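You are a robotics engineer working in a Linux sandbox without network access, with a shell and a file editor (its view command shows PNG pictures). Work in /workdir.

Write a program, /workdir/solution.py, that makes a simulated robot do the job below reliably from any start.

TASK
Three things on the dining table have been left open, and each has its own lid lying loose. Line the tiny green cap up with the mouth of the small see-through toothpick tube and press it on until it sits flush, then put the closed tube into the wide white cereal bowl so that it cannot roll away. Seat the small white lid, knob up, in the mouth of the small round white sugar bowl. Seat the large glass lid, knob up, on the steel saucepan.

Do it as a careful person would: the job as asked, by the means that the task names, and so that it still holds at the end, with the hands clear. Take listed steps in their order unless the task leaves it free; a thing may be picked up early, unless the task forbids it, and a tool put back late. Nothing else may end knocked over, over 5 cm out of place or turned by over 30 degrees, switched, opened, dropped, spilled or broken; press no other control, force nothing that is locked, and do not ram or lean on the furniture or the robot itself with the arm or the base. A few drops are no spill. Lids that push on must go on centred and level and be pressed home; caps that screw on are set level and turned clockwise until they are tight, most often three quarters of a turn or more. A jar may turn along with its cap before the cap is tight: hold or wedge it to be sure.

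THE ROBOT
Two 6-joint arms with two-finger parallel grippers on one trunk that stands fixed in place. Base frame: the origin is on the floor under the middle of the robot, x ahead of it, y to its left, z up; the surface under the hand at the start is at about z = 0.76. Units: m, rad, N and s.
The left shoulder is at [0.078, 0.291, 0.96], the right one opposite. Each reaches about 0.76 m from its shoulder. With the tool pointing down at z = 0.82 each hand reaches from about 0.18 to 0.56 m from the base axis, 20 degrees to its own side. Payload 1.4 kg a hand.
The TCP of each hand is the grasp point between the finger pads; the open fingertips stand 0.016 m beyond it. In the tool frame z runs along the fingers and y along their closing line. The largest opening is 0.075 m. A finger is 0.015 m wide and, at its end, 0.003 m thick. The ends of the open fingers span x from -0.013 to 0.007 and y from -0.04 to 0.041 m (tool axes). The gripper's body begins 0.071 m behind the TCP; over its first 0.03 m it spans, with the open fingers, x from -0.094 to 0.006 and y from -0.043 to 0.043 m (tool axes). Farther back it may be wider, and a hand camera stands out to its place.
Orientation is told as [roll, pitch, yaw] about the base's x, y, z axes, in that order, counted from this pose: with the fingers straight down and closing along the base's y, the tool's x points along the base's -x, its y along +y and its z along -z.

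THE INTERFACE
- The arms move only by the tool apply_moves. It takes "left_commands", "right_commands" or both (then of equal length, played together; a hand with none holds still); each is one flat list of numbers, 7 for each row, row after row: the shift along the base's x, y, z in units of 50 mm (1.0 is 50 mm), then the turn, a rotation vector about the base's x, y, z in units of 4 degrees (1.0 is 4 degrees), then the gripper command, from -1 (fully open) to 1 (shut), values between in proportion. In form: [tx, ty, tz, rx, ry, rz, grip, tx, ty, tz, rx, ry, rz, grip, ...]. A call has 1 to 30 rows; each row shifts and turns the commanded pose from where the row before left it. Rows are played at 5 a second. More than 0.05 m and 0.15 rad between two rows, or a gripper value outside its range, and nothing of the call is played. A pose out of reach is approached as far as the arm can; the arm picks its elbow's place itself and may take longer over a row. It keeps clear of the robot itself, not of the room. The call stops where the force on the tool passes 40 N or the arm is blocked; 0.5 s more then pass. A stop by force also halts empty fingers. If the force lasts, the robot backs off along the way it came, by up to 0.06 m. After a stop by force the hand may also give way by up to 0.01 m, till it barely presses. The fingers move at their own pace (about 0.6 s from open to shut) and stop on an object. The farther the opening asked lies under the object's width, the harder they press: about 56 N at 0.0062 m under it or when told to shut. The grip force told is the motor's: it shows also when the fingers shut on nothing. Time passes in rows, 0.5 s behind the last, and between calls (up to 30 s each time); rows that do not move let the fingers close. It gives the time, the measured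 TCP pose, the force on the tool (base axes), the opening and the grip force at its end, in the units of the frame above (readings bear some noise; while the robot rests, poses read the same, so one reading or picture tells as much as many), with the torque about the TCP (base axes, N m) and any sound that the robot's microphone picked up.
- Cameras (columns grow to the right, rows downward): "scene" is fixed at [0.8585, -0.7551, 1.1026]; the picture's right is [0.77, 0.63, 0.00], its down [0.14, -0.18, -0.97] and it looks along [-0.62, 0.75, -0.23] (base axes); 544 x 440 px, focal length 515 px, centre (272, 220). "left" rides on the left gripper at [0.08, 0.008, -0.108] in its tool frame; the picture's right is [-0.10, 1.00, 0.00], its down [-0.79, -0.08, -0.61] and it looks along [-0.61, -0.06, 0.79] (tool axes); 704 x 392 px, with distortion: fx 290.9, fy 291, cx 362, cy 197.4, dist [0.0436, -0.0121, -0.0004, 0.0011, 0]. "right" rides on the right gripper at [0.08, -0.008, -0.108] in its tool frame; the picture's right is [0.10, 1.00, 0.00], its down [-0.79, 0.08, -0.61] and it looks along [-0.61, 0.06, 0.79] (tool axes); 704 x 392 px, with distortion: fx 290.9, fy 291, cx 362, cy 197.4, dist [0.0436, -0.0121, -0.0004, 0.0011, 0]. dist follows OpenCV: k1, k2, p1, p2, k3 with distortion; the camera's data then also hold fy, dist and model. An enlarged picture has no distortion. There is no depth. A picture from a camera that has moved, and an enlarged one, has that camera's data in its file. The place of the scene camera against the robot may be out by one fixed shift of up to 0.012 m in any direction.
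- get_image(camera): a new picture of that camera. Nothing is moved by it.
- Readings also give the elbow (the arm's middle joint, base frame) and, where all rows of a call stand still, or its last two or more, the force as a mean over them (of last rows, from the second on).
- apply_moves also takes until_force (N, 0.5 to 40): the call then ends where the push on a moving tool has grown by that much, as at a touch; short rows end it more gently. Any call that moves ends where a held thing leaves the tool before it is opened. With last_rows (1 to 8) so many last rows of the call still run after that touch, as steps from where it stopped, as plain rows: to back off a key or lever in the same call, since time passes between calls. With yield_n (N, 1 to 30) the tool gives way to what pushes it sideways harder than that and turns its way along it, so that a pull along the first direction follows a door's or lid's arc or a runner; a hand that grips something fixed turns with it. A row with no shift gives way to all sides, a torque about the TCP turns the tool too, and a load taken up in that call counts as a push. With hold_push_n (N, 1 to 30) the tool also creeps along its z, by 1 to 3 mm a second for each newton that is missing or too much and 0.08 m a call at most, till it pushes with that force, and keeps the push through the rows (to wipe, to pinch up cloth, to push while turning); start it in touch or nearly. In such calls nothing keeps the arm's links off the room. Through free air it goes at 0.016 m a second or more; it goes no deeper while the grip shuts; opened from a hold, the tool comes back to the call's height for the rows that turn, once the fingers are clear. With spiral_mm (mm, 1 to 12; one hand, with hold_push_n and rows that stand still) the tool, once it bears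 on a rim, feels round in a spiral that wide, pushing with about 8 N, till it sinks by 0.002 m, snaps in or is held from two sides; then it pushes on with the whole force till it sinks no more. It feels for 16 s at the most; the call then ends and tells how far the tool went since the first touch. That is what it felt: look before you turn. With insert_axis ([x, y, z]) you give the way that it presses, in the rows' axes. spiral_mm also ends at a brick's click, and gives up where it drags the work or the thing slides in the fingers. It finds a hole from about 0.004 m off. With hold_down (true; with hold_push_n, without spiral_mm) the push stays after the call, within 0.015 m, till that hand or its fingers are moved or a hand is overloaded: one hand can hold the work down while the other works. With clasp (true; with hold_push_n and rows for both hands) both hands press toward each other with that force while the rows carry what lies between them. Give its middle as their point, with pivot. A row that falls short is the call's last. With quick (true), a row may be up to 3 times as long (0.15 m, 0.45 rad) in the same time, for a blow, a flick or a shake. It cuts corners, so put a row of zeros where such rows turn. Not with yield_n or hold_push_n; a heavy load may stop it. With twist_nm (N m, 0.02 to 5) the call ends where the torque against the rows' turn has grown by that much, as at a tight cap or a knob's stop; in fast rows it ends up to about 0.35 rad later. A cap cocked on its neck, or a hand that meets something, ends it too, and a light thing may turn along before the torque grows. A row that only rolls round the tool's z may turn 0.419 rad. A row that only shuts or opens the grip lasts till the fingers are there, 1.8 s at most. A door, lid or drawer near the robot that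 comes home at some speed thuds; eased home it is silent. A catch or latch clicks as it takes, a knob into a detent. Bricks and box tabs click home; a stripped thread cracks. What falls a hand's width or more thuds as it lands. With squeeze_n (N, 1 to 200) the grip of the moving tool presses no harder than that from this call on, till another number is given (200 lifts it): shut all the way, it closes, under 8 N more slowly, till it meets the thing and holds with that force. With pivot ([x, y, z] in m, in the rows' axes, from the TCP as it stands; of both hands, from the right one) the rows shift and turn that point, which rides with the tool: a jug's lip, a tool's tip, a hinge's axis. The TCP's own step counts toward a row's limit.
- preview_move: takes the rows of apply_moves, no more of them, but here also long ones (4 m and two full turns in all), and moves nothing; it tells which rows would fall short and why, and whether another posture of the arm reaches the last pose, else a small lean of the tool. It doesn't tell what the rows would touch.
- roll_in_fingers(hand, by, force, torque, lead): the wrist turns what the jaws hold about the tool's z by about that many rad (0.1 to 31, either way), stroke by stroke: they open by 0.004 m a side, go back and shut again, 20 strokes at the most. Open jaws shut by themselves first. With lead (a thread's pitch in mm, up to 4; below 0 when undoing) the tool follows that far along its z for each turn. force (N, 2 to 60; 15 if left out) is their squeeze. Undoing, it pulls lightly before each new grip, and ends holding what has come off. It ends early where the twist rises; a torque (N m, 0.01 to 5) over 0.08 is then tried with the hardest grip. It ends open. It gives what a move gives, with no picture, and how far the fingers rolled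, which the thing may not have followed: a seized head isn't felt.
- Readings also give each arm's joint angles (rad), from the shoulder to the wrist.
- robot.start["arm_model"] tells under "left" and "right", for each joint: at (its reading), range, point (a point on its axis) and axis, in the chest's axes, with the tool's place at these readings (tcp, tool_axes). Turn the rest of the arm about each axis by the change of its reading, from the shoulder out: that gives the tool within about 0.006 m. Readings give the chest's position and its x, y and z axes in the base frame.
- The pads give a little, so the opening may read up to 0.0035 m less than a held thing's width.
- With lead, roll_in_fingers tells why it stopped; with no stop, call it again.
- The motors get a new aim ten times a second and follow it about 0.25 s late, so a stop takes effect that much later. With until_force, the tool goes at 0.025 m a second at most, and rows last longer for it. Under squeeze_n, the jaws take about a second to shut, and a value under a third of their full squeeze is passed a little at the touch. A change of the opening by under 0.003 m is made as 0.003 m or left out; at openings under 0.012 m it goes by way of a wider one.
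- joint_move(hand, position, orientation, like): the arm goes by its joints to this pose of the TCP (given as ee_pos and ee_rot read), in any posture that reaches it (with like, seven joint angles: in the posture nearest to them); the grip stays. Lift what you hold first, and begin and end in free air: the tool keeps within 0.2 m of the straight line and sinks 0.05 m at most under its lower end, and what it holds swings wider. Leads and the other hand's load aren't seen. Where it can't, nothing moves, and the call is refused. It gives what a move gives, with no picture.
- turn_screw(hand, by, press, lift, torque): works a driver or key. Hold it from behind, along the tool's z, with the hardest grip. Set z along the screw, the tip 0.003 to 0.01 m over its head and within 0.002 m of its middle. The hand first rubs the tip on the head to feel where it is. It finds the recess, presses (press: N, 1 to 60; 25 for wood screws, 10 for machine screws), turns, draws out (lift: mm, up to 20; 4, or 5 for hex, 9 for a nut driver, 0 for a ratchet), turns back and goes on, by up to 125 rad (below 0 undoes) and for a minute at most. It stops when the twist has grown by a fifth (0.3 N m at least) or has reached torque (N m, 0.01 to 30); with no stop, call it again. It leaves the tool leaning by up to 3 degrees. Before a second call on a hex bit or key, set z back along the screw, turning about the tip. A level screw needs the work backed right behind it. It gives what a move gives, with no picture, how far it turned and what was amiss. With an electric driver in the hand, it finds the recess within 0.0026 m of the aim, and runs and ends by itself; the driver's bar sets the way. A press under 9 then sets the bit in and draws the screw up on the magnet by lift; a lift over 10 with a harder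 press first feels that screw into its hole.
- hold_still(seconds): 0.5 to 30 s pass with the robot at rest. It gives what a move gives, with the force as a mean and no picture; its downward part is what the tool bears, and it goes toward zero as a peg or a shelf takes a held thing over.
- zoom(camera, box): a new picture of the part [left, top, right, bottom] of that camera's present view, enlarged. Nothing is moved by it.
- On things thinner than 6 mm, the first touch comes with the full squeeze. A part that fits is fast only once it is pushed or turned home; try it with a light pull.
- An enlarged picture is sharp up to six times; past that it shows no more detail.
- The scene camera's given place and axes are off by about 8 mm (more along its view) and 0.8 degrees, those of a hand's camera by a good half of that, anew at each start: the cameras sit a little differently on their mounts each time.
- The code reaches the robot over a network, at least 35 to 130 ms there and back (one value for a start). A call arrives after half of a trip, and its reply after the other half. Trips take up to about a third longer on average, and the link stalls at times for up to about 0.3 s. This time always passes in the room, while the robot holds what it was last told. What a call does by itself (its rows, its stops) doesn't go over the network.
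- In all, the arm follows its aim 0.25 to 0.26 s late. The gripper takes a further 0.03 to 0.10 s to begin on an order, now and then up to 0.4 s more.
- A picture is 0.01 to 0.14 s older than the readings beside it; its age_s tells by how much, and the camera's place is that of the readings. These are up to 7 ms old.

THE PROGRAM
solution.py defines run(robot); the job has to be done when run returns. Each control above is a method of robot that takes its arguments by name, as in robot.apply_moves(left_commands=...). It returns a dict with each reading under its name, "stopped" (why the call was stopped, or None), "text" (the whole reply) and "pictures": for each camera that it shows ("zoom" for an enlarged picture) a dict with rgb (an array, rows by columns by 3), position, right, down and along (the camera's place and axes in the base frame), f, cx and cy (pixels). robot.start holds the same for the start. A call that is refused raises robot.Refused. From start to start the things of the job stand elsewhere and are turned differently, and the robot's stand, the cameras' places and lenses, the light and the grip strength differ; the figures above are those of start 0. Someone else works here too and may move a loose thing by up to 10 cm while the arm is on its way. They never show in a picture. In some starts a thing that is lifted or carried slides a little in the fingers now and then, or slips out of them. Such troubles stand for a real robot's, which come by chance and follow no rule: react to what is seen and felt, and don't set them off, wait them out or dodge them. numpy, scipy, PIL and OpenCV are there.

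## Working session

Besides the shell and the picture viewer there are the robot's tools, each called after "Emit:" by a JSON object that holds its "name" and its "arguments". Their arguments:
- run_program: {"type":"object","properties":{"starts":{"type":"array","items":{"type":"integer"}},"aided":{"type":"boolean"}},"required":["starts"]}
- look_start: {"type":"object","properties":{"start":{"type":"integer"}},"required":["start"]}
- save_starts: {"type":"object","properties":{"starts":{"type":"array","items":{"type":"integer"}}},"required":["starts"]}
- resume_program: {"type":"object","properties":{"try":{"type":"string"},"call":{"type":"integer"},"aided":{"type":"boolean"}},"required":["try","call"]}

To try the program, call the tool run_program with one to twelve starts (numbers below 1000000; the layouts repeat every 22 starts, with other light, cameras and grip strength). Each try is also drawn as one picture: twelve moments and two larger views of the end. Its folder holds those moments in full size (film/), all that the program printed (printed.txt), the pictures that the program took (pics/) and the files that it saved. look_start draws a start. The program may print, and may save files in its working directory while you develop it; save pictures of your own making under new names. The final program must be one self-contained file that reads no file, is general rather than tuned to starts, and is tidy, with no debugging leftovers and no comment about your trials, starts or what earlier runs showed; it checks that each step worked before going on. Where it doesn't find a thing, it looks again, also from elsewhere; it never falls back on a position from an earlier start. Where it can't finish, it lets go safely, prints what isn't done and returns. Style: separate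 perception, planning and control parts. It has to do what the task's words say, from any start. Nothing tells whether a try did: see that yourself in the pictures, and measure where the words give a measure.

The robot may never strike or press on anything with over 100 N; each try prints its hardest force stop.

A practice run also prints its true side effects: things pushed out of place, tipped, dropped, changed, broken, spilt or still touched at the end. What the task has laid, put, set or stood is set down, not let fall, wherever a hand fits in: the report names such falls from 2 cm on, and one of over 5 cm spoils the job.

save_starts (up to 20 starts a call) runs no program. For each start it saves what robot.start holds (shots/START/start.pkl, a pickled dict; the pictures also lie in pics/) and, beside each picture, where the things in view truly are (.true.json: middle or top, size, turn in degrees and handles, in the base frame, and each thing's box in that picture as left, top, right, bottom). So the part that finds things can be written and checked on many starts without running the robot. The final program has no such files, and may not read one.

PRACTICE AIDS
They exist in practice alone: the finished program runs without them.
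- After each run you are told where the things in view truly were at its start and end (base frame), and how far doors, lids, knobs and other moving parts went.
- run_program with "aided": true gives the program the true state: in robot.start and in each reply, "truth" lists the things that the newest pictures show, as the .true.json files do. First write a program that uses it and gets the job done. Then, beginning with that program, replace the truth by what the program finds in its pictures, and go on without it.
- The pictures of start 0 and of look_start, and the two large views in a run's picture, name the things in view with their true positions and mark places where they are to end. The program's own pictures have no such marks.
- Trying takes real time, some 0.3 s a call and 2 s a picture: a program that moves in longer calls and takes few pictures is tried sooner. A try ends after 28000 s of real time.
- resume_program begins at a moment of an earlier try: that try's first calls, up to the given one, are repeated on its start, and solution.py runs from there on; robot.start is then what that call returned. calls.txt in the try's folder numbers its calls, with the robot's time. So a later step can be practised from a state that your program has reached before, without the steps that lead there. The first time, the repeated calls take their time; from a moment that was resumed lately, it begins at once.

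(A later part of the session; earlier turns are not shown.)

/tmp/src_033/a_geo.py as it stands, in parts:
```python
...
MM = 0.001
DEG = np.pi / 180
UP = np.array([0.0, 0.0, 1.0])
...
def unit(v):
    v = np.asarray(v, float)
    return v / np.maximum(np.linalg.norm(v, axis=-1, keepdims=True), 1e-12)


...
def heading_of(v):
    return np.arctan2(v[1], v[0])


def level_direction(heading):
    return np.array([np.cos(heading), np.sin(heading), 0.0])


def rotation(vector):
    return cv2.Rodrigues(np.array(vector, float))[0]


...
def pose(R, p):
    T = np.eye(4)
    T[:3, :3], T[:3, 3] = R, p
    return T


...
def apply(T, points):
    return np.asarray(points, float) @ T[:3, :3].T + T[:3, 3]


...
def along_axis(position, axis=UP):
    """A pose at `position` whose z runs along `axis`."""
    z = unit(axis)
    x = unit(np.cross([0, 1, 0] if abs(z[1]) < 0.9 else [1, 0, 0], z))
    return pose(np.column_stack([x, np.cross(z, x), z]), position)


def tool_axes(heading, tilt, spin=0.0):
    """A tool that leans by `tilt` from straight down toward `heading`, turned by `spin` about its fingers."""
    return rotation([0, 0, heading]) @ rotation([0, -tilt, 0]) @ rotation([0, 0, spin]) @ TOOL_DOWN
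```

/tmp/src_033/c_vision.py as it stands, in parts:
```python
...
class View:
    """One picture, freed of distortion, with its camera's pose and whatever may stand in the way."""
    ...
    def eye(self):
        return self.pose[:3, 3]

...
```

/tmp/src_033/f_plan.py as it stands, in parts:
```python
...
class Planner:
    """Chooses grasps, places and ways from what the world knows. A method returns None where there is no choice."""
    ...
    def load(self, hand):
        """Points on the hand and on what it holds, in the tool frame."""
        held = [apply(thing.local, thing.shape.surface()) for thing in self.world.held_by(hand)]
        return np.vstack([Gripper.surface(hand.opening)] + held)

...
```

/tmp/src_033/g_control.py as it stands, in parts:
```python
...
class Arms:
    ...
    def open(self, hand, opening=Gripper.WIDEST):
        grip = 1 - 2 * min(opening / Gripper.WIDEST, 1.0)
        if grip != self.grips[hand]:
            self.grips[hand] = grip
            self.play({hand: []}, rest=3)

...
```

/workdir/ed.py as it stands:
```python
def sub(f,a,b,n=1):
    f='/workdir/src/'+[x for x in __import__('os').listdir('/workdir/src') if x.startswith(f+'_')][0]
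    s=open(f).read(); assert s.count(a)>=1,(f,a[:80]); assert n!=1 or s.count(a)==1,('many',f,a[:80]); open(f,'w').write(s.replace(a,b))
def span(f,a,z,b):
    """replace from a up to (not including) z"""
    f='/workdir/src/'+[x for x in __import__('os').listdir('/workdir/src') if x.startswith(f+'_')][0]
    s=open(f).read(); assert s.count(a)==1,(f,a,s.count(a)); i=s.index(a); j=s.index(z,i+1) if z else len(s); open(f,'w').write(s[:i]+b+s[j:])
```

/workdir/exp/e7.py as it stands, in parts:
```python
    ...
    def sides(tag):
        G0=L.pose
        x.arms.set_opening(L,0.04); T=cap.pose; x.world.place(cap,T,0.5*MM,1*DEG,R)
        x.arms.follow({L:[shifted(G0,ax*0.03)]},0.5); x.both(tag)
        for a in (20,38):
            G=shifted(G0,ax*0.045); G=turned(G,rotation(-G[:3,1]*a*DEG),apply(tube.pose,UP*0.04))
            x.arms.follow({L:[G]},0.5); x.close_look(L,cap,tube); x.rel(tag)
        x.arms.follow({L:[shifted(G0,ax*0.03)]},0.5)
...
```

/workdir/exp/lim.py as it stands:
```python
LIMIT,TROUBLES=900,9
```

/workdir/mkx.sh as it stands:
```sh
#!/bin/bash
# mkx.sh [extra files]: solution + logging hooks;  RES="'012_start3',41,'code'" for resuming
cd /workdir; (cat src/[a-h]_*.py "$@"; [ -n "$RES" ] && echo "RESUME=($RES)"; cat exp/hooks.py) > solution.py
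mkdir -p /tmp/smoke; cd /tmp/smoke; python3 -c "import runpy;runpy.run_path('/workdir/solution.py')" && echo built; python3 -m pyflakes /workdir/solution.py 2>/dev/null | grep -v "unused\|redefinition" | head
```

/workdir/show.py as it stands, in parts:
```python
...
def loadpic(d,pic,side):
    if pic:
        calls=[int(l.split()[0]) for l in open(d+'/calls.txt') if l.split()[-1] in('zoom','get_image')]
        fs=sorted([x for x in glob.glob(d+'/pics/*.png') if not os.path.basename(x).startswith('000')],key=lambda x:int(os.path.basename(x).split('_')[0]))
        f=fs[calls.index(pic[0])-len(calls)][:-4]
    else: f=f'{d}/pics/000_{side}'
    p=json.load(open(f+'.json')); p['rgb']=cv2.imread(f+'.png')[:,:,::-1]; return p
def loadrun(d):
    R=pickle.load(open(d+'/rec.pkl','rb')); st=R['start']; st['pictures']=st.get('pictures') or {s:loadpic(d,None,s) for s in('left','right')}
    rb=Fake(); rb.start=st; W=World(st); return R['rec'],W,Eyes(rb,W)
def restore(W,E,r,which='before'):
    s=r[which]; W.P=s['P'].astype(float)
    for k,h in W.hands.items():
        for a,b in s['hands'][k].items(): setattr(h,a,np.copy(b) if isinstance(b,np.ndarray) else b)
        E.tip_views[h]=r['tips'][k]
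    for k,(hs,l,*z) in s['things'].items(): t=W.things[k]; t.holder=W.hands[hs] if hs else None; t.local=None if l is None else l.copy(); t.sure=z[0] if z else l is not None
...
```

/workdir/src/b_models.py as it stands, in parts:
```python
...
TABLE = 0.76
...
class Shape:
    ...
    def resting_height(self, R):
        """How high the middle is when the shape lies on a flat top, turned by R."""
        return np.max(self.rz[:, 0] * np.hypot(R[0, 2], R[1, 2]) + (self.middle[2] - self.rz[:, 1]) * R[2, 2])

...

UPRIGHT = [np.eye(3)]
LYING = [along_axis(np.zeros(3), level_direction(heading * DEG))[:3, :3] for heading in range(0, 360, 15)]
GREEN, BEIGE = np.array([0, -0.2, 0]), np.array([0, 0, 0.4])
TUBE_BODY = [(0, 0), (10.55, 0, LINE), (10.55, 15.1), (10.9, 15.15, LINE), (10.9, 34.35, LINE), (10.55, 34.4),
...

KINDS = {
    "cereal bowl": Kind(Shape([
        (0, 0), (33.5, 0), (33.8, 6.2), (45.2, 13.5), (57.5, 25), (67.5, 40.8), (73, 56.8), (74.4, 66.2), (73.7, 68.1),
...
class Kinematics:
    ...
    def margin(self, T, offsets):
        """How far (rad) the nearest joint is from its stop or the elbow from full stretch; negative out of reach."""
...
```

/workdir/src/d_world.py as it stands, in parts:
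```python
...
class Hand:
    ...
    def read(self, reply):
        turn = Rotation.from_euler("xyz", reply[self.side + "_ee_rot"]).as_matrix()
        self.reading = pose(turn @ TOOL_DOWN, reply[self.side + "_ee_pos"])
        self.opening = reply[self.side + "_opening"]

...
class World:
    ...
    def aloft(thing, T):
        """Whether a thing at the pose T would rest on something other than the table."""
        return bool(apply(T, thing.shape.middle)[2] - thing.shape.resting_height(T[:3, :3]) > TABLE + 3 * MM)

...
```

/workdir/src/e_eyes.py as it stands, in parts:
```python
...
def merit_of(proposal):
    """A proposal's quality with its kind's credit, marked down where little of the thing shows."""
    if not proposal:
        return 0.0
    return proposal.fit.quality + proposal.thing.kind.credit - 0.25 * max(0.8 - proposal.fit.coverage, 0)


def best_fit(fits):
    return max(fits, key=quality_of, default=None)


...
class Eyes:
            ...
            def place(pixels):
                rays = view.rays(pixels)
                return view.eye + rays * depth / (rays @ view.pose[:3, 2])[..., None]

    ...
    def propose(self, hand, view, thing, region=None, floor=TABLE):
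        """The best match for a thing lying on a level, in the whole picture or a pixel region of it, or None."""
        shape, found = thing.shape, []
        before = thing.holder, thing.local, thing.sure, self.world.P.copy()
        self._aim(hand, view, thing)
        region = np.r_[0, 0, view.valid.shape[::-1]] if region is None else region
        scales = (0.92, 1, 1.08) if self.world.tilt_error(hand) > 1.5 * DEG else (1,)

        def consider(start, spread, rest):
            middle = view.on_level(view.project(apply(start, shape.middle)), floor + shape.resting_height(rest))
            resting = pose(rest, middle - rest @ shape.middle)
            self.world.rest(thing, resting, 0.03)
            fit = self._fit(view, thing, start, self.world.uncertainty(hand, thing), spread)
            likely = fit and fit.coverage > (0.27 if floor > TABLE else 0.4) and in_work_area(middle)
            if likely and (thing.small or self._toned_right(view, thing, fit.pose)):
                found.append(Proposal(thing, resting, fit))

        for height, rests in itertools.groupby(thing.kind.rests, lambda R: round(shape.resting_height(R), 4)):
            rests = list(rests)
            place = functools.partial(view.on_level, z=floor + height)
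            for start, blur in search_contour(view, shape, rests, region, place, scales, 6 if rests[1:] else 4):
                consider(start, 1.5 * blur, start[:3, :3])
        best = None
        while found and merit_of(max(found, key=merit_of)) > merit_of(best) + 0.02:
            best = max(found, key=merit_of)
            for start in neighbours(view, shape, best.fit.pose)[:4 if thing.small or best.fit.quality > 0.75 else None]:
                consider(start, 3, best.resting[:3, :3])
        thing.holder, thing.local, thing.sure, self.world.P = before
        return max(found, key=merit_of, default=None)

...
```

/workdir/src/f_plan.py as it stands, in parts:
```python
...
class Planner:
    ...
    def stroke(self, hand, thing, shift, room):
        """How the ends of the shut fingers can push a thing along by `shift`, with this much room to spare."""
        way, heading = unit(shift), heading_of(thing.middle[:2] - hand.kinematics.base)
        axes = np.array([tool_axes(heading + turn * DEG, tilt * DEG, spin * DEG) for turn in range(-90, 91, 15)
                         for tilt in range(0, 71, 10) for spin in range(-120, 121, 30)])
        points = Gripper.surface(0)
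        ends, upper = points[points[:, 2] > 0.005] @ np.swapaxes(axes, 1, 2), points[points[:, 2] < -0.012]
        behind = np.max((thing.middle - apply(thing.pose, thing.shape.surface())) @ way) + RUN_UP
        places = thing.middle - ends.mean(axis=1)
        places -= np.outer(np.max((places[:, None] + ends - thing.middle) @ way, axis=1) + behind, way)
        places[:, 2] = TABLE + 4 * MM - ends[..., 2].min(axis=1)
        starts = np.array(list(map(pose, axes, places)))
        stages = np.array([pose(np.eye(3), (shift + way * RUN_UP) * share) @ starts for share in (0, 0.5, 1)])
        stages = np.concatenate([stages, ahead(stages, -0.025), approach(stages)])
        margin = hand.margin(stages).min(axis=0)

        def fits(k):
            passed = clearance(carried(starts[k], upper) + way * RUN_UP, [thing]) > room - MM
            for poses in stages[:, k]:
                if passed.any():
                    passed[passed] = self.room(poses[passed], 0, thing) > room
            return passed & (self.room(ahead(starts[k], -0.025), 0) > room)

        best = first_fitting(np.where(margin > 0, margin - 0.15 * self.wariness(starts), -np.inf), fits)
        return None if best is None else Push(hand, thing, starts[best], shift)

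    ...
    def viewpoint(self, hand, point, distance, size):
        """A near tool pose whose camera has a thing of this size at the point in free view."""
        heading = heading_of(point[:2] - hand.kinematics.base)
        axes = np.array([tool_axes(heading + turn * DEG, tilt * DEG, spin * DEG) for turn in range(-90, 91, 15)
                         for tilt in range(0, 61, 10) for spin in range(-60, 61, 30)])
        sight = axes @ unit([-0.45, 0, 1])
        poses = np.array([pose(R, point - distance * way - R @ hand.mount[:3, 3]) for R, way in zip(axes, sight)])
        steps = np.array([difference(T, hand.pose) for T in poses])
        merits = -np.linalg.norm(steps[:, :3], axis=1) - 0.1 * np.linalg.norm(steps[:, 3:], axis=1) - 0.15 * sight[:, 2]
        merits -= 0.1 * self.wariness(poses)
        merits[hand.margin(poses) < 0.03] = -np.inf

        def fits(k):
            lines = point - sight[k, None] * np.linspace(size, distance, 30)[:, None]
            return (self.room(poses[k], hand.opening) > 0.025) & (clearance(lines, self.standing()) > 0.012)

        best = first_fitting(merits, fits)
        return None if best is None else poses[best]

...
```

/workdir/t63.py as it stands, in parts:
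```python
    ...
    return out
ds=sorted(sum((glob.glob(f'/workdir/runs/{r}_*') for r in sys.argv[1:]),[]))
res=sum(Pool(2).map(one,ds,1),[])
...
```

```bash
cd /workdir; ./lg 036_start441 'look_at closed|viewpoint|closed tube (OK|MISS)|let_go|lower' 150 | sed -n 1,14p; cat > t64.py <<'EOF'
exec(open('/workdir/show.py').read().split("if __name__")[0])
rec,W,E=loadrun('/workdir/runs/036_start441'); restore(W,E,rec[-1],'after'); P=Planner(W)
print(np.degrees(W.hands['left'].kinematics.limits).round().T if hasattr(W.hands['left'].kinematics,'limits') else dir(W.hands['left'].kinematics))
point=np.array([0.75,-0.03,0.78])
for hand in W.hands.values():
  for dist in(0.2,0.26,0.33):
    for smax in(60,90,120):
        heading=heading_of(point[:2]-hand.kinematics.base)
        par=[(turn,tilt,spin) for turn in range(-90,91,15) for tilt in range(0,91,10) for spin in range(-smax,smax+1,30) if smax>60 or tilt<=60]
        axes=np.array([tool_axes(heading+a*DEG,b*DEG,c*DEG) for a,b,c in par])
        sight=axes@unit([-0.45,0,1])
        poses=np.array([pose(R,point-dist*w-R@hand.mount[:3,3]) for R,w in zip(axes,sight)])
        ok=hand.margin(poses)>0.03
        k=np.argmin(np.where(ok,sight[:,2],9)); print(hand.side,dist,smax,par[k],round(np.degrees(np.arcsin(-sight[k,2]))),poses[k,:3,3].round(2),ok[k])
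EOF
python3 t64.py; grep -n "def tool_axes" -A8 src/a_geo.py; grep -n "def route" -A40 src/f_plan.py
```

```text
[72 150.7] #70 track l closed tube OK f758 q[0.73 0.73] c0.79 in [0.1 0 -0.2] 0.6 at [731 -32 885] ax [-0.43 0.23 0.87]
[78 159.1] == lower left T[722 -19 830]z[0.85 -0.41 -0.34] -> False 
[78 159.1] >> let_go left 0.0360 0.0080 0.1745
[80 162.9] >> look_at closed tube 0.2600 closed tube
[80 162.9] == viewpoint left [0.737 -0.027 0.778] -> None 
[80 162.9] == viewpoint right [0.737 -0.027 0.778] -> None 
[84 168.7] #77 propose l closed tube OK f1774 q[0.41] c1.00 at [812 505 771] 1.3s
[88 179.1] #83 propose r closed tube MISS f1723 q[0.41 0.21] c0.27 
[98 202.7] #100 propose r closed tube MISS f1750 q[0.46 0.44] c0.22 1.2s
[103 213.0] #110 propose r closed tube MISS f1763 q[0.53 0.46] c0.13 
[106 218.3] #115 propose l closed tube OK f1755 q[0.42] c0.77 at [863 521 771] 1.3s
[112 237.6] #123 propose l closed tube OK f1759 q[0.43] c1.00 at [845 526 771] 1.6s
[115 244.4] #127 propose r closed tube MISS f1752 q[0.3 0.26] c0.26 1.2s
[115 244.4] >> look_at closed tube 0.2600 closed tube cereal bowl
[[-148.  -88.    2.  -88.    2. -118.]
 [ 173.  118.  175.   88.  178.  118.]]
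left 0.2 60 (-15, 60, -60) 16 [0.7  0.01 0.81] True
left 0.2 90 (-15, 50, -90) 36 [0.7  0.01 0.82] True
left 0.2 120 (15, 50, -120) 48 [ 0.69 -0.02  0.82] True
left 0.26 60 (-15, 50, -60) 25 [0.68 0.05 0.85] True
left 0.26 90 (-15, 50, -90) 36 [0.69 0.05 0.85] True
left 0.26 120 (-15, 50, 120) 48 [0.68 0.01 0.88] True
left 0.33 60 (-15, 40, -60) 35 [0.67 0.1  0.9 ] True
left 0.33 90 (-15, 40, -90) 44 [0.69 0.09 0.92] True
left 0.33 120 (15, 40, -120) 56 [0.65 0.04 0.94] True
right 0.2 60 (-30, 50, -60) 25 [ 0.69 -0.01  0.83] True
right 0.2 90 (15, 40, 90) 44 [ 0.71 -0.07  0.84] True
right 0.2 120 (-15, 50, 120) 48 [ 0.69 -0.04  0.83] True
right 0.26 60 (-15, 40, -60) 35 [ 0.65 -0.01  0.88] True
right 0.26 90 (-15, 40, -90) 44 [ 0.67 -0.01  0.89] True
right 0.26 120 (-15, 40, 120) 56 [ 0.68 -0.07  0.89] True
right 0.33 60 (-30, 40, 60) 35 [ 0.59 -0.05  0.91] True
right 0.33 90 (-30, 40, 90) 44 [ 0.61 -0.07  0.93] True
right 0.33 120 (-30, 40, 120) 56 [ 0.64 -0.07  0.95] True
128:def tool_axes(heading, tilt, spin=0.0):
129-    """A tool that leans by `tilt` from straight down toward `heading`, turned by `spin` about its fingers."""
130-    return rotation([0, 0, heading]) @ rotation([0, -tilt, 0]) @ rotation([0, 0, spin]) @ TOOL_DOWN
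131-
132-
383:    def route(self, hand, goal):
384-        """Tool poses that lead up, across and down to the goal. A load crosses no higher than it has to."""
385-        points, things = self.load(hand), self.standing()
386-
387-        def lowest(T):
388-            return apply(T, points)[:, 2].min()
389-
390-        all_known = all(thing.sure for thing in self.world.things.values() if not thing.small)
391-        low = all_known and self.world.held_by(hand)
392-        floor = np.clip(lowest(goal), TABLE + 0.028, CLUTTER_TOP) if low else CLUTTER_TOP
393-        for level in floor + np.arange(0, 0.13, 0.015):
394-            first, last = (raised(T, max(0.0, level - lowest(T))) for T in (hand.pose, goal))
395-            across = hand.kinematics.sweep(first, last)
396-            swept = carried(np.array([first] + across), points).reshape(-1, 3)
397-            if swept[:, 2].min() > floor - 0.008 and clearance(swept, things) > 0.018:
398-                break
399-        return [first] + across + [goal]
400-
401-
```

```bash
cd /workdir; sed -n 80,140p exp/hooks.py | cut -c1-260; python3 - <<'EOF'
exec(open('ed.py').read())
sub('f','for spin in range(-60, 61, 30)])\n        sight','for spin in range(-120, 121, 30)])\n        sight')
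import pickle
print(sorted(pickle.load(open('/workdir/runs/036_start441/rec.pkl','rb')).get('states',{}).keys()))
EOF
grep -n "def sweep" -A14 src/*.py | cut -c1-140
```

```text
        if not result: log('>>',name,*map(_short,a))
        t=time.process_time()
        try: r=f(s,*a,**k)
        except Trouble as e:
            if not getattr(e,'logged',0): log('!! TROUBLE in',name,e); e.logged=1; _ST['troubles']=_ST.get('troubles',0)+(4 if isinstance(e,Missing) else 1)
            raise
        if result: log('==',name,*map(_short,a[:2]),'->',_short(r),f'{time.process_time()-t:.1f}s' if time.process_time()-t>1 else '')
        return r
    setattr(cls,name,g)
def _save(tag):
    x=_ST['job']
    _STATES[_ST['calls']]=dict(tag=tag,state=_state(x.world),P=x.world.P.copy(),aims={h.side:T for h,T in x.arms.aims.items()},grips={h.side:g for h,g in x.arms.grips.items()},tips={h.side:n for h,n in x.eyes.tip_views.items()},snapped=x.arms.snapped)
for _c,_ns,_kw in ((Skills,'locate look_at close_in put_down let_go make_room bring_over',{}),(Skills,'pick',dict(save=1)),(Capping,'fetch_both line_up hook slide_on press_home',dict(save=1)),(Job,'survey stow_tube seat_lid',dict(save=1)),
    (Capping,'rim',dict(result=1)),(Skills,'lower',dict(result=1)),(Eyes,'cap_gap vantage',dict(result=1)),(Arms,'press_together',dict(result=1)),(Planner,'meeting bedding resting_place viewpoint way_out',dict(result=1))):
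    for _n in _ns.split():
        if hasattr(_c,_n): _trace(_c,_n,**_kw)
_st=Arms.steer
def _steer(s,hand,path,*a,**k): _ST['goal']=(hand,path[-1]); return _st(s,hand,path,*a,**k)
Arms.steer=_steer
_nt=Arms.note
def _note(s,reply):
    _nt(s,reply); g=_ST.pop('goal',None)
    if g:
        e=difference(g[0].pose,g[1])
        if np.linalg.norm(e[:3])<0.03: _LOG.seek(_LOG.tell()-1); print(f" off {mm(e[:3])} {deg(np.linalg.norm(e[3:]))}",file=_LOG,flush=True)
Arms.note=_note
_sd=Job.seated
def _seated(lid,v,*a):
    r=_sd(lid,v,*a)
    if lid.sure and v.known and not lid.holder and np.linalg.norm(lid.middle-v.middle)<0.08: log('== seated',lid.name,r,mm(lid.pose[:3,3]-ahead(v.pose,SEATS[lid.name])[:3,3]),deg(angle_between(lid.axis,v.axis)))
    return r
Job.seated=staticmethod(_seated)
_cg=Eyes.cap_gap
def _capgap(s,hand,th):
    before=_state(s.world); _fits.clear(); r=_cg(s,hand,th); log(f'#{len(_REC)} gapfits',np.round([f.quality for f in _fits],2),[mm((inverse(f.pose)@_fits[0].pose)[2,3]).item() for f in _fits[1:]])
    _REC.append(dict(kind='gap',side=hand.side,pic=_ST['pic'],thing=th.name,ok=True,before=before,after=before,args=((),{}),truth=copy.deepcopy(_ST['truth']),tips={h.side:n for h,n in s.tip_views.items()},fit=None)); return r
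Eyes.cap_gap=_capgap
RESUME=globals().get('RESUME')
_ji=Job.__init__
def _jinit(s,robot):
    if RESUME:
        R=pickle.load(open(f'/workdir/runs/{RESUME[0]}/rec.pkl','rb')); robot.start=R['start']
    _ji(s,robot); _ST['job']=s; _ST['start']=dict(robot.start)
    if RESUME:
        d=R['states'][RESUME[1]]; W=s.world; W.P=d['P']; _ST['calls']=RESUME[1]
        for k,h in W.hands.items():
            for a,b in d['state']['hands'][k].items(): setattr(h,a,b)
            s.arms.aims[h]=d['aims'][k]; s.arms.grips[h]=d['grips'][k]; s.eyes.tip_views[h]=d['tips'][k]
        for k,(hs,l,su,ls) in d['state']['things'].items(): t=W.things[k]; t.holder=W.hands[hs] if hs else None; t.local=l; t.sure=su; t.last_seen=ls
        s.arms.snapped=d['snapped']
        s.survey=lambda: exec(RESUME[2],globals(),dict(job=s,skills=s.skills,things=s.things))
Job.__init__=_jinit
_run=run
def run(robot):
    try: _run(Spy(robot))
    except SystemExit: pass
    except Exception: log(traceback.format_exc()); print(traceback.format_exc()[-700:])
    finally:
        log('END pics',_ST['npic'],'cpu',round(time.process_time()))
        pickle.dump(dict(rec=_REC,start=_ST.get('start'),states=_STATES),open('rec.pkl','wb'))
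[0, 7, 21, 37, 54, 57, 61, 115, 149, 183, 223, 256]
src/b_models.py:243:    def sweep(self, start, goal, count=12):
src/b_models.py-244-        """Tool poses from `start` to `goal` as the joints turn evenly."""
src/b_models.py-245-        first, last = (np.clip(self.joints(T)[0], *self.limits.T) for T in (start, goal))
src/b_models.py-246-        return [self.tool(q) for q in np.linspace(first, last, count + 1)[1:-1]] + [goal]
src/b_models.py-247-
src/b_models.py-248-    def joints(self, T):
src/b_models.py-249-        """Joint angles for tool poses (one or a stack), and how much farther the arm could stretch (m)."""
src/b_models.py-250-        x, y, z, position = (T[..., :3, k] for k in range(4))
src/b_models.py-251-        wrist = position + T[..., :3, :3] @ self.wrist
src/b_models.py-252-        radial = wrist[..., :2] - self.base
src/b_models.py-253-        out = unit(radial)
src/b_models.py-254-        pitch = np.arctan2((z[..., :2] * out).sum(-1), z[..., 2]) % (2 * np.pi)
src/b_models.py-255-        swing = np.arcsin(np.clip(z[..., 1] * out[..., 0] - z[..., 0] * out[..., 1], -1, 1))
src/b_models.py-256-        normal = np.concatenate([-np.cos(pitch)[..., None] * out, np.sin(pitch)[..., None]], axis=-1)
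src/b_models.py-257-        roll = np.arctan2((y * normal).sum(-1), -(x * normal).sum(-1))
```

```bash
cd /workdir; RES="'036_start441',115,'pass'" ./mkx.sh exp/lim.py
```

```text
built
```

Emit:
{"name": "resume_program", "arguments": {"try": "036_start441", "call": 115}}

```text
start 441: the program ran to its end; ended at 710 s after 188 calls; force stops 0; side effects: none; picture: runs/037_start441/film.png
truly, at the start (base frame, m): sugar bowl lid middle [0.529, -0.14, 0.778], turned -9.0 degrees; sugar bowl middle [0.691, -0.2, 0.792], turned -160.0 degrees; toothpick tube middle [0.625, -0.001, 0.77], turned 90.0 degrees; cereal bowl middle [0.75, -0.031, 0.794], turned 95.0 degrees; saucepan lid middle [0.474, 0.249, 0.789], turned 32.0 degrees; saucepan middle [0.73, 0.313, 0.809], turned 90.0 degrees; lid middle [0.6, 0.09, 0.769], turned 90.0 degrees
truly, at the end (base frame, m): sugar bowl lid middle [0.689, -0.201, 0.836], turned 14.0 degrees; sugar bowl middle [0.69, -0.201, 0.792], turned -161.0 degrees; toothpick tube middle [0.729, -0.022, 0.787], turned 77.0 degrees; cereal bowl middle [0.75, -0.031, 0.794], turned 95.0 degrees; saucepan lid middle [0.73, 0.229, 0.875], turned -12.0 degrees; saucepan middle [0.73, 0.313, 0.809], turned 90.0 degrees; lid middle [0.712, -0.013, 0.794], turned 73.0 degrees; bag of snacks middle [1.004, -0.004, 0.792]; bag of rolls middle [1.047, -0.18, 0.79]
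Trouble: can't find the closed tube
Trouble: can't find the closed tube
Trouble: can't find the closed tube
dev limit
```

```bash
cd /workdir; ./lg 037_start441 '' 190 | sed -n 1,16p; ls runs/037_start441/pics | grep png | head -5
```

```text
[115 0.0] >> stow_tube closed tube cereal bowl
[115 0.0] >> locate closed tube cereal bowl
[115 0.0] >> look_at closed tube 0.2600 closed tube cereal bowl
[115 0.0] == viewpoint right [0.737 -0.027 0.778] -> T[655 -52 884]z[0.51 0.39 -0.77] 
[116 249.9] mv r16 [662 -46 898] F[10 2 0] o74.7 off [0.9 -1.1 2.1] 0.2
[117 249.9] #0 track r cereal bowl OK f291 q[0.77 0.76] c1.00 in [2.8 -0.9 -0.6] 0.1 at [742 -32 794]
[118 249.9] #1 propose r closed tube OK f963 q[0.48] c0.78 at [732 -24 779] 2.3s
[119 256.6] mv r16 [348 -328 1027] F[3 0 2] o74.7 off [-1.5 0.6 1.9] 0.1
[120 260.2] mv l15 [386 201 1043] F[5 -1 3] o75.0 off [-1.2 2.6 -0.7] 0.6
[121 260.2] #2 track l cereal bowl OK f291 q[0.76] c0.73 in [-1.2 0.8 -0.2] 0.0 at [742 -32 794]
[121 260.2] #3 track l saucepan OK f291 q[0.65 0.65] c0.85 in [-3.8 -0.1 -0.7] 0.0 at [724 229 805] 1.1s
[121 260.2] #4 track l glass lid OK f291 q[0.66 0.66] c0.62 in [0 -0.6 0 ] 0.1 at [467 247 789] 2.0s
[121 260.2] #5 track l sugar bowl OK f291 q[0.63 0.63] c0.70 in [0 -0.2 0 ] 0.0 at [683 -202 793]
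[121 260.2] #6 track l sugar lid OK f291 q[0.81] c1.00 in [-0.4 0.4 -0.3] 0.1 at [522 -141 778]
[122 260.2] #7 propose l closed tube MISS f1774 q[0.36 0.35] c1.00 
[123 269.0] mv r15 [388 -195 1046] F[-4 -2 -3] o74.7 off [0.2 0 -0.5] 0.3
142_zoom.png
144_right.png
145_zoom.png
149_left.png
150_zoom.png
```

```bash
cd /workdir; python3 show.py 037_start441 s=0.6 0n 1n 1 && echo ok
```

```text
ok
```

View /workdir/v/a.png

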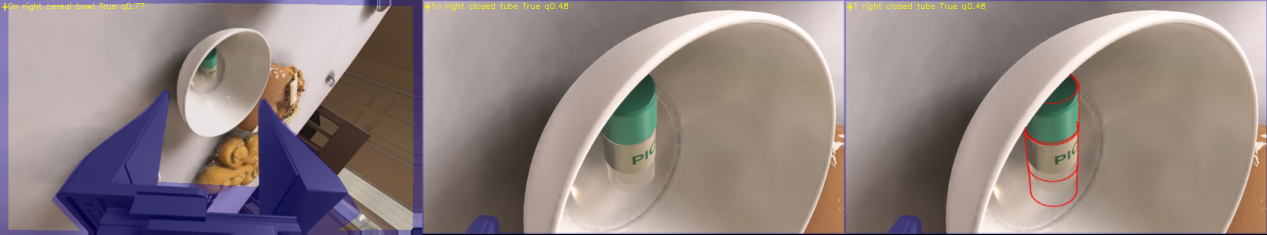

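```bash
cd /workdir; cat > t65.py <<'EOF'
exec(open('/workdir/show.py').read().split("if __name__")[0])
d='/workdir/runs/037_start441'; rec,W,E=loadrun(d)
for hh,ll in((2.5,6),(4,10),(5,14)):
    def rest(self,thing,T,shift):
        height,lean=(hh*MM,ll*DEG) if self.aloft(thing,T) else (0.4*MM,0.2*DEG)
        self.place(thing,T,[shift,shift,height],[lean,lean,10*DEG])
    World.rest=rest; s=''
    for i,r in enumerate(rec):
        if r['kind']!='propose' or r['thing']!='closed tube' or r['args'][0][1]<=TABLE: continue
        v=View(loadpic(d,r['pic'],r['side'])); h=W.hands[r['side']]; t=W.things[r['thing']]; restore(W,E,r)
        p=E.propose(h,v,t,*r['args'][0])
        if p: s+=f' #{i} q{p.fit.quality:.2f} c{p.fit.coverage:.2f} az{p.fit.pose[2,2]:.2f}'
    print(hh,ll,s)
EOF
python3 t65.py; grep -n "aloft\|\.rest(" src/[a-h]_*.py | cut -c1-150
```

```text
2.5 6  #1 q0.48 c0.78 az0.17 #60 q0.47 c0.77 az0.12 #167 q0.47 c0.75 az0.10 #222 q0.41 c0.34 az-0.00
4 10  #1 q0.46 c0.79 az0.10 #60 q0.51 c0.75 az0.21 #167 q0.48 c0.74 az0.18 #222 q0.41 c0.35 az-0.00
5 14  #1 q0.46 c0.79 az0.10 #30 q0.36 c0.65 az0.99 #60 q0.49 c0.76 az0.19 #167 q0.49 c0.74 az0.19 #222 q0.42 c0.35 az-0.01
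src/d_world.py:133:    def aloft(thing, T):
src/d_world.py:139:        height, lean = (2.5 * MM, 6 * DEG) if self.aloft(thing, T) else (0.4 * MM, 0.2 * DEG)
src/d_world.py:180:        elif self.aloft(thing, thing.pose):
src/e_eyes.py:183:            self.world.rest(thing, resting, 0.03)
src/e_eyes.py:203:        self.world.rest(proposal.thing, proposal.resting, 0.03)
src/f_plan.py:193:        near = [thing for thing in self.standing() if thing.name in GRIPS and not self.world.aloft(thing, thing.pose)
src/h_job.py:199:        self.world.rest(thing, shifted(thing.pose, push.shift), 10 * MM)
```

```bash
cd /workdir; python3 - <<'EOF'
exec(open('ed.py').read())
sub('b','''GREEN, BEIGE =''','''LEANING = [R @ rotation([0, lean * DEG, 0]) for lean in (-20, 20) for R in LYING]
GREEN, BEIGE =''')
sub('e','''        """The best match for a thing lying on a level, in the whole picture or a pixel region of it, or None."""
        shape, found = thing.shape, []
''','''        """The best match for a thing lying on a level, in the whole picture or a pixel region of it, or None. Within a
        vessel, it may lean on the wall and be hidden for the most part."""
        shape, found, within = thing.shape, [], floor > TABLE
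''')
sub('e','(0.27 if floor > TABLE else 0.4)','(0.27 if within else 0.4)')
sub('e','''        for height, rests in itertools.groupby(thing.kind.rests, lambda R: round(shape.resting_height(R), 4)):
''','''        possible = thing.kind.rests + (LEANING if within else [])
        for height, rests in itertools.groupby(possible, lambda R: round(shape.resting_height(R), 4)):
''')
EOF
grep -n "def along_axis" -A8 src/a_geo.py; python3 - <<'EOF'
exec(open('/workdir/lib.py').read())
print(np.round([R[2,2] for R in LEANING],2))
EOF
```

```text
121:def along_axis(position, axis=UP):
122-    """A pose at `position` whose z runs along `axis`."""
123-    z = unit(axis)
124-    x = unit(np.cross([0, 1, 0] if abs(z[1]) < 0.9 else [1, 0, 0], z))
125-    return pose(np.column_stack([x, np.cross(z, x), z]), position)
126-
127-
128-def tool_axes(heading, tilt, spin=0.0):
129-    """A tool that leans by `tilt` from straight down toward `heading`, turned by `spin` about its fingers."""
[ 0.34  0.34  0.34  0.34  0.34 -0.34 -0.34 -0.34 -0.34 -0.34 -0.34 -0.34 -0.34 -0.34 -0.34 -0.34 -0.34  0.34  0.34  0.34  0.34  0.34  0.34  0.34 -0.34 -0.34 -0.34 -0.34 -0.34  0.34  0.34  0.34  0.34
  0.34  0.34  0.34  0.34  0.34  0.34  0.34  0.34 -0.34 -0.34 -0.34 -0.34 -0.34 -0.34 -0.34]
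```

```bash
cd /workdir; python3 - <<'EOF'
exec(open('ed.py').read())
span('b','UPRIGHT = [np.eye(3)]','GREEN, BEIGE =','''
def lying(slope):
    """Orientations whose axes rise by this slope, toward all sides."""
    return [along_axis(np.zeros(3), level_direction(heading * DEG) + slope * UP)[:3, :3]
            for heading in range(0, 360, 15)]


UPRIGHT, LYING, LEANING = [np.eye(3)], lying(0), lying(0.35) + lying(-0.35)
''')
EOF
sed -n 106,123p src/b_models.py
cat > t66.py <<'EOF'
# proposals of small things on a vessel's floor: old and new
exec(open('/workdir/show.py').read().split("if __name__")[0])
from multiprocessing import Pool
def one(d):
    rec,W,E=loadrun(d); out=[]
    for i,r in enumerate(rec):
        if r['kind']!='propose' or r['thing'] not in('cap','tube','closed tube') or r['args'][0][1]<=TABLE: continue
        v=View(loadpic(d,r['pic'],r['side'])); h=W.hands[r['side']]; t=W.things[r['thing']]; restore(W,E,r); t0=time.process_time()
        p=E.propose(h,v,t,*r['args'][0])
        out.append((os.path.basename(d)[1:].replace('_start',':'),i,r['thing'],r['ok'],round(r['fit'][1],2) if r['fit'] else 0,round(merit_of(p),2),round(p.fit.coverage,2) if p else 0,(apply(p.resting,t.shape.middle)*1000).round() if p else '',round(p.fit.pose[2,2],2) if p else 0,round(time.process_time()-t0,1)))
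    return out
ds=sorted(sum((glob.glob(f'/workdir/runs/{r}_*') for r in sys.argv[1:]),[]))
res=sum(Pool(2).map(one,ds,1),[])
print(len(res),np.mean([x[-1] for x in res]))
for x in res:
    old=x[4]*x[3]
    if (x[5]>0.5)!=(old>0.6) or x[5]>0.5 and (x[2]!='closed tube' or 0.15<abs(x[8])<0.95): print(*x)
EOF
time python3 t66.py 030 033 034 035 036 037
```

```text
# What is known of a kind of thing beforehand: its shape; the ways it can rest on the table; a disc in it (r, z in mm)
# with the range of its darker parts' lightness against the table's; for a small thing, the Lab colour by which it
# stands out; its weight (N); and the credit that a match earns, which is more for faint lines, and less for a plain
# contour that other round things share.
Kind = namedtuple("Kind", "shape rests tone colour weight credit", defaults=(None, None, 0.0, 0.0))


def lying(slope):
    """Orientations whose axes rise by this slope, toward all sides."""
    return [along_axis(np.zeros(3), level_direction(heading * DEG) + slope * UP)[:3, :3]
            for heading in range(0, 360, 15)]


UPRIGHT, LYING, LEANING = [np.eye(3)], lying(0), lying(0.35) + lying(-0.35)
GREEN, BEIGE = np.array([0, -0.2, 0]), np.array([0, 0, 0.4])
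TUBE_BODY = [(0, 0), (10.55, 0, LINE), (10.55, 15.1), (10.9, 15.15, LINE), (10.9, 34.35, LINE), (10.55, 34.4),
122 3.228688524590164
30:221 97 closed tube True 0.62 0.57 0.6 [772. -44. 779.] 0.17 2.8
30:243 84 closed tube False 0.84 0.73 0.35 [743. -32. 779.] 0.02 2.0
30:243 98 closed tube True 0.49 0.63 0.87 [741. -30. 787.] -0.37 3.0
30:265 97 closed tube True 0.51 0.53 0.93 [752. -31. 787.] -0.37 2.9
30:265 103 closed tube False 0.76 0.64 0.31 [746. -31. 779.] 0.02 2.9
33:231 84 closed tube True 0.46 0.76 0.38 [689.  -9. 779.] 0.03 2.0
33:238 22 tube True 0.43 0.51 1.0 [701. 189. 784.] -0.38 2.6
33:309 106 closed tube True 0.43 0.71 0.3 [741. -29. 779.] 0.02 2.8
33:331 105 closed tube False 0.79 0.67 0.32 [742. -29. 779.] 0.02 3.5
34:407 86 closed tube False 0.85 0.75 0.39 [682. -16. 779.] 0.04 2.0
35:419 94 closed tube False 0.81 0.68 0.31 [745. -30. 779.] 0.02 2.8
35:419 120 closed tube False 0.81 0.69 0.35 [739. -34. 779.] 0.03 3.0
35:419 143 closed tube True 0.53 0.62 0.79 [741. -33. 786.] 0.34 2.9
35:419 149 closed tube False 0.78 0.66 0.32 [741. -32. 779.] 0.02 3.0
35:419 174 closed tube False 0.78 0.7 0.38 [738. -36. 779.] 0.03 2.9
35:419 272 closed tube True 0.5 0.62 0.39 [740. -32. 779.] 0.02 3.3
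35:419 283 closed tube False 0.77 0.66 0.33 [737. -34. 779.] 0.03 2.5
36:429 23 tube True 0.47 0.51 0.9 [705. 260. 784.] -0.34 2.8
36:441 110 closed tube False 0.53 0.59 0.32 [709.  -7. 787.] -0.39 2.0
36:441 156 closed tube False 0.48 0.72 0.5 [720. -22. 786.] 0.37 2.9
37:441 1 closed tube True 0.48 0.79 0.74 [722. -21. 786.] 0.35 4.0
37:441 60 closed tube True 0.47 0.79 0.72 [719. -21. 786.] 0.35 3.9
37:441 72 closed tube False 0.59 0.72 0.33 [705.  -2. 787.] -0.42 1.8
37:441 167 closed tube True 0.47 0.78 0.7 [718. -23. 786.] 0.36 4.1
37:441 206 closed tube False 0.63 0.74 0.3 [700.  -8. 787.] -0.42 2.2
real	3m29.963s
user	6m38.526s
sys	0m4.189s
```

```bash
cd /workdir; python3 - <<'EOF'
exec(open('ed.py').read())
span('e','''    """A proposal's quality with its kind''','def best_fit','''    """A proposal's quality with its kind's credit, marked down where little of the thing shows, and within a vessel,
    whose walls may mirror other things."""
    if not proposal:
        return 0.0
    thing, resting, fit = proposal
    return fit.quality + thing.kind.credit - 0.25 * max(0.8 - fit.coverage, 0) - 0.06 * World.aloft(thing, resting)


''')
span('b','''# What is known of a kind of thing beforehand''','def lying','')
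sub('b','''KINDS = {
''','''# What is known of a kind of thing beforehand: its shape; the ways it can rest on the table; a disc in it (r, z in mm)
# with the range of its darker parts' lightness against the table's; for a small thing, the Lab colour by which it
# stands out; its weight (N); and the credit that a match earns, which is more for faint lines, and less for a plain
# contour that other round things share.
Kind = namedtuple("Kind", "shape rests tone colour weight credit", defaults=(None, None, 0.0, 0.0))

KINDS = {
''')
EOF
sed -n 102,132p src/b_models.py; awk 'length>120' src/[a-h]_*.py; ./mkx.sh exp/lim.py
```

```text
            points, tangents = part.contour(eye, count * (part.radius / self.radius) ** 0.5)
            seen = ~np.any([other.hides(points, eye) for other in self.parts if other is not part], axis=0)
            lines.append((points[seen], tangents[seen]))
        return map(np.vstack, zip(*lines))


def lying(slope):
    """Orientations whose axes rise by this slope, toward all sides."""
    return [along_axis(np.zeros(3), level_direction(heading * DEG) + slope * UP)[:3, :3]
            for heading in range(0, 360, 15)]


UPRIGHT, LYING, LEANING = [np.eye(3)], lying(0), lying(0.35) + lying(-0.35)
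GREEN, BEIGE = np.array([0, -0.2, 0]), np.array([0, 0, 0.4])
TUBE_BODY = [(0, 0), (10.55, 0, LINE), (10.55, 15.1), (10.9, 15.15, LINE), (10.9, 34.35, LINE), (10.55, 34.4),
             (10.55, 35.4)]
CAP_HOME = 35.6 * MM
LID_RING = [(79.6, 1.5), (79.6, 9.8), (89, 10.2), (89.3, 12, LINE), (81.6, 14.7, LINE)]
LID_KNOB = [(11.9, 32.8, LINE), (9.3, 43.5), (16.7, 45.4), (20, 49.4), (20.5, 53.4), (18.6, 57.3), (10, 58.1), (0, 58)]

# What is known of a kind of thing beforehand: its shape; the ways it can rest on the table; a disc in it (r, z in mm)
# with the range of its darker parts' lightness against the table's; for a small thing, the Lab colour by which it
# stands out; its weight (N); and the credit that a match earns, which is more for faint lines, and less for a plain
# contour that other round things share.
Kind = namedtuple("Kind", "shape rests tone colour weight credit", defaults=(None, None, 0.0, 0.0))

KINDS = {
    "cereal bowl": Kind(Shape([
        (0, 0), (33.5, 0), (33.8, 6.2), (45.2, 13.5), (57.5, 25), (67.5, 40.8), (73, 56.8), (74.4, 66.2), (73.7, 68.1),
        (72.6, 68.2), (71.5, 67), (69.6, 57), (63.7, 42), (53.7, 27.2), (41.8, 16.2), (25, 8), (0, 7.3)]),
        UPRIGHT, (62, 66, 0.48, 9), credit=-0.13),
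built
```

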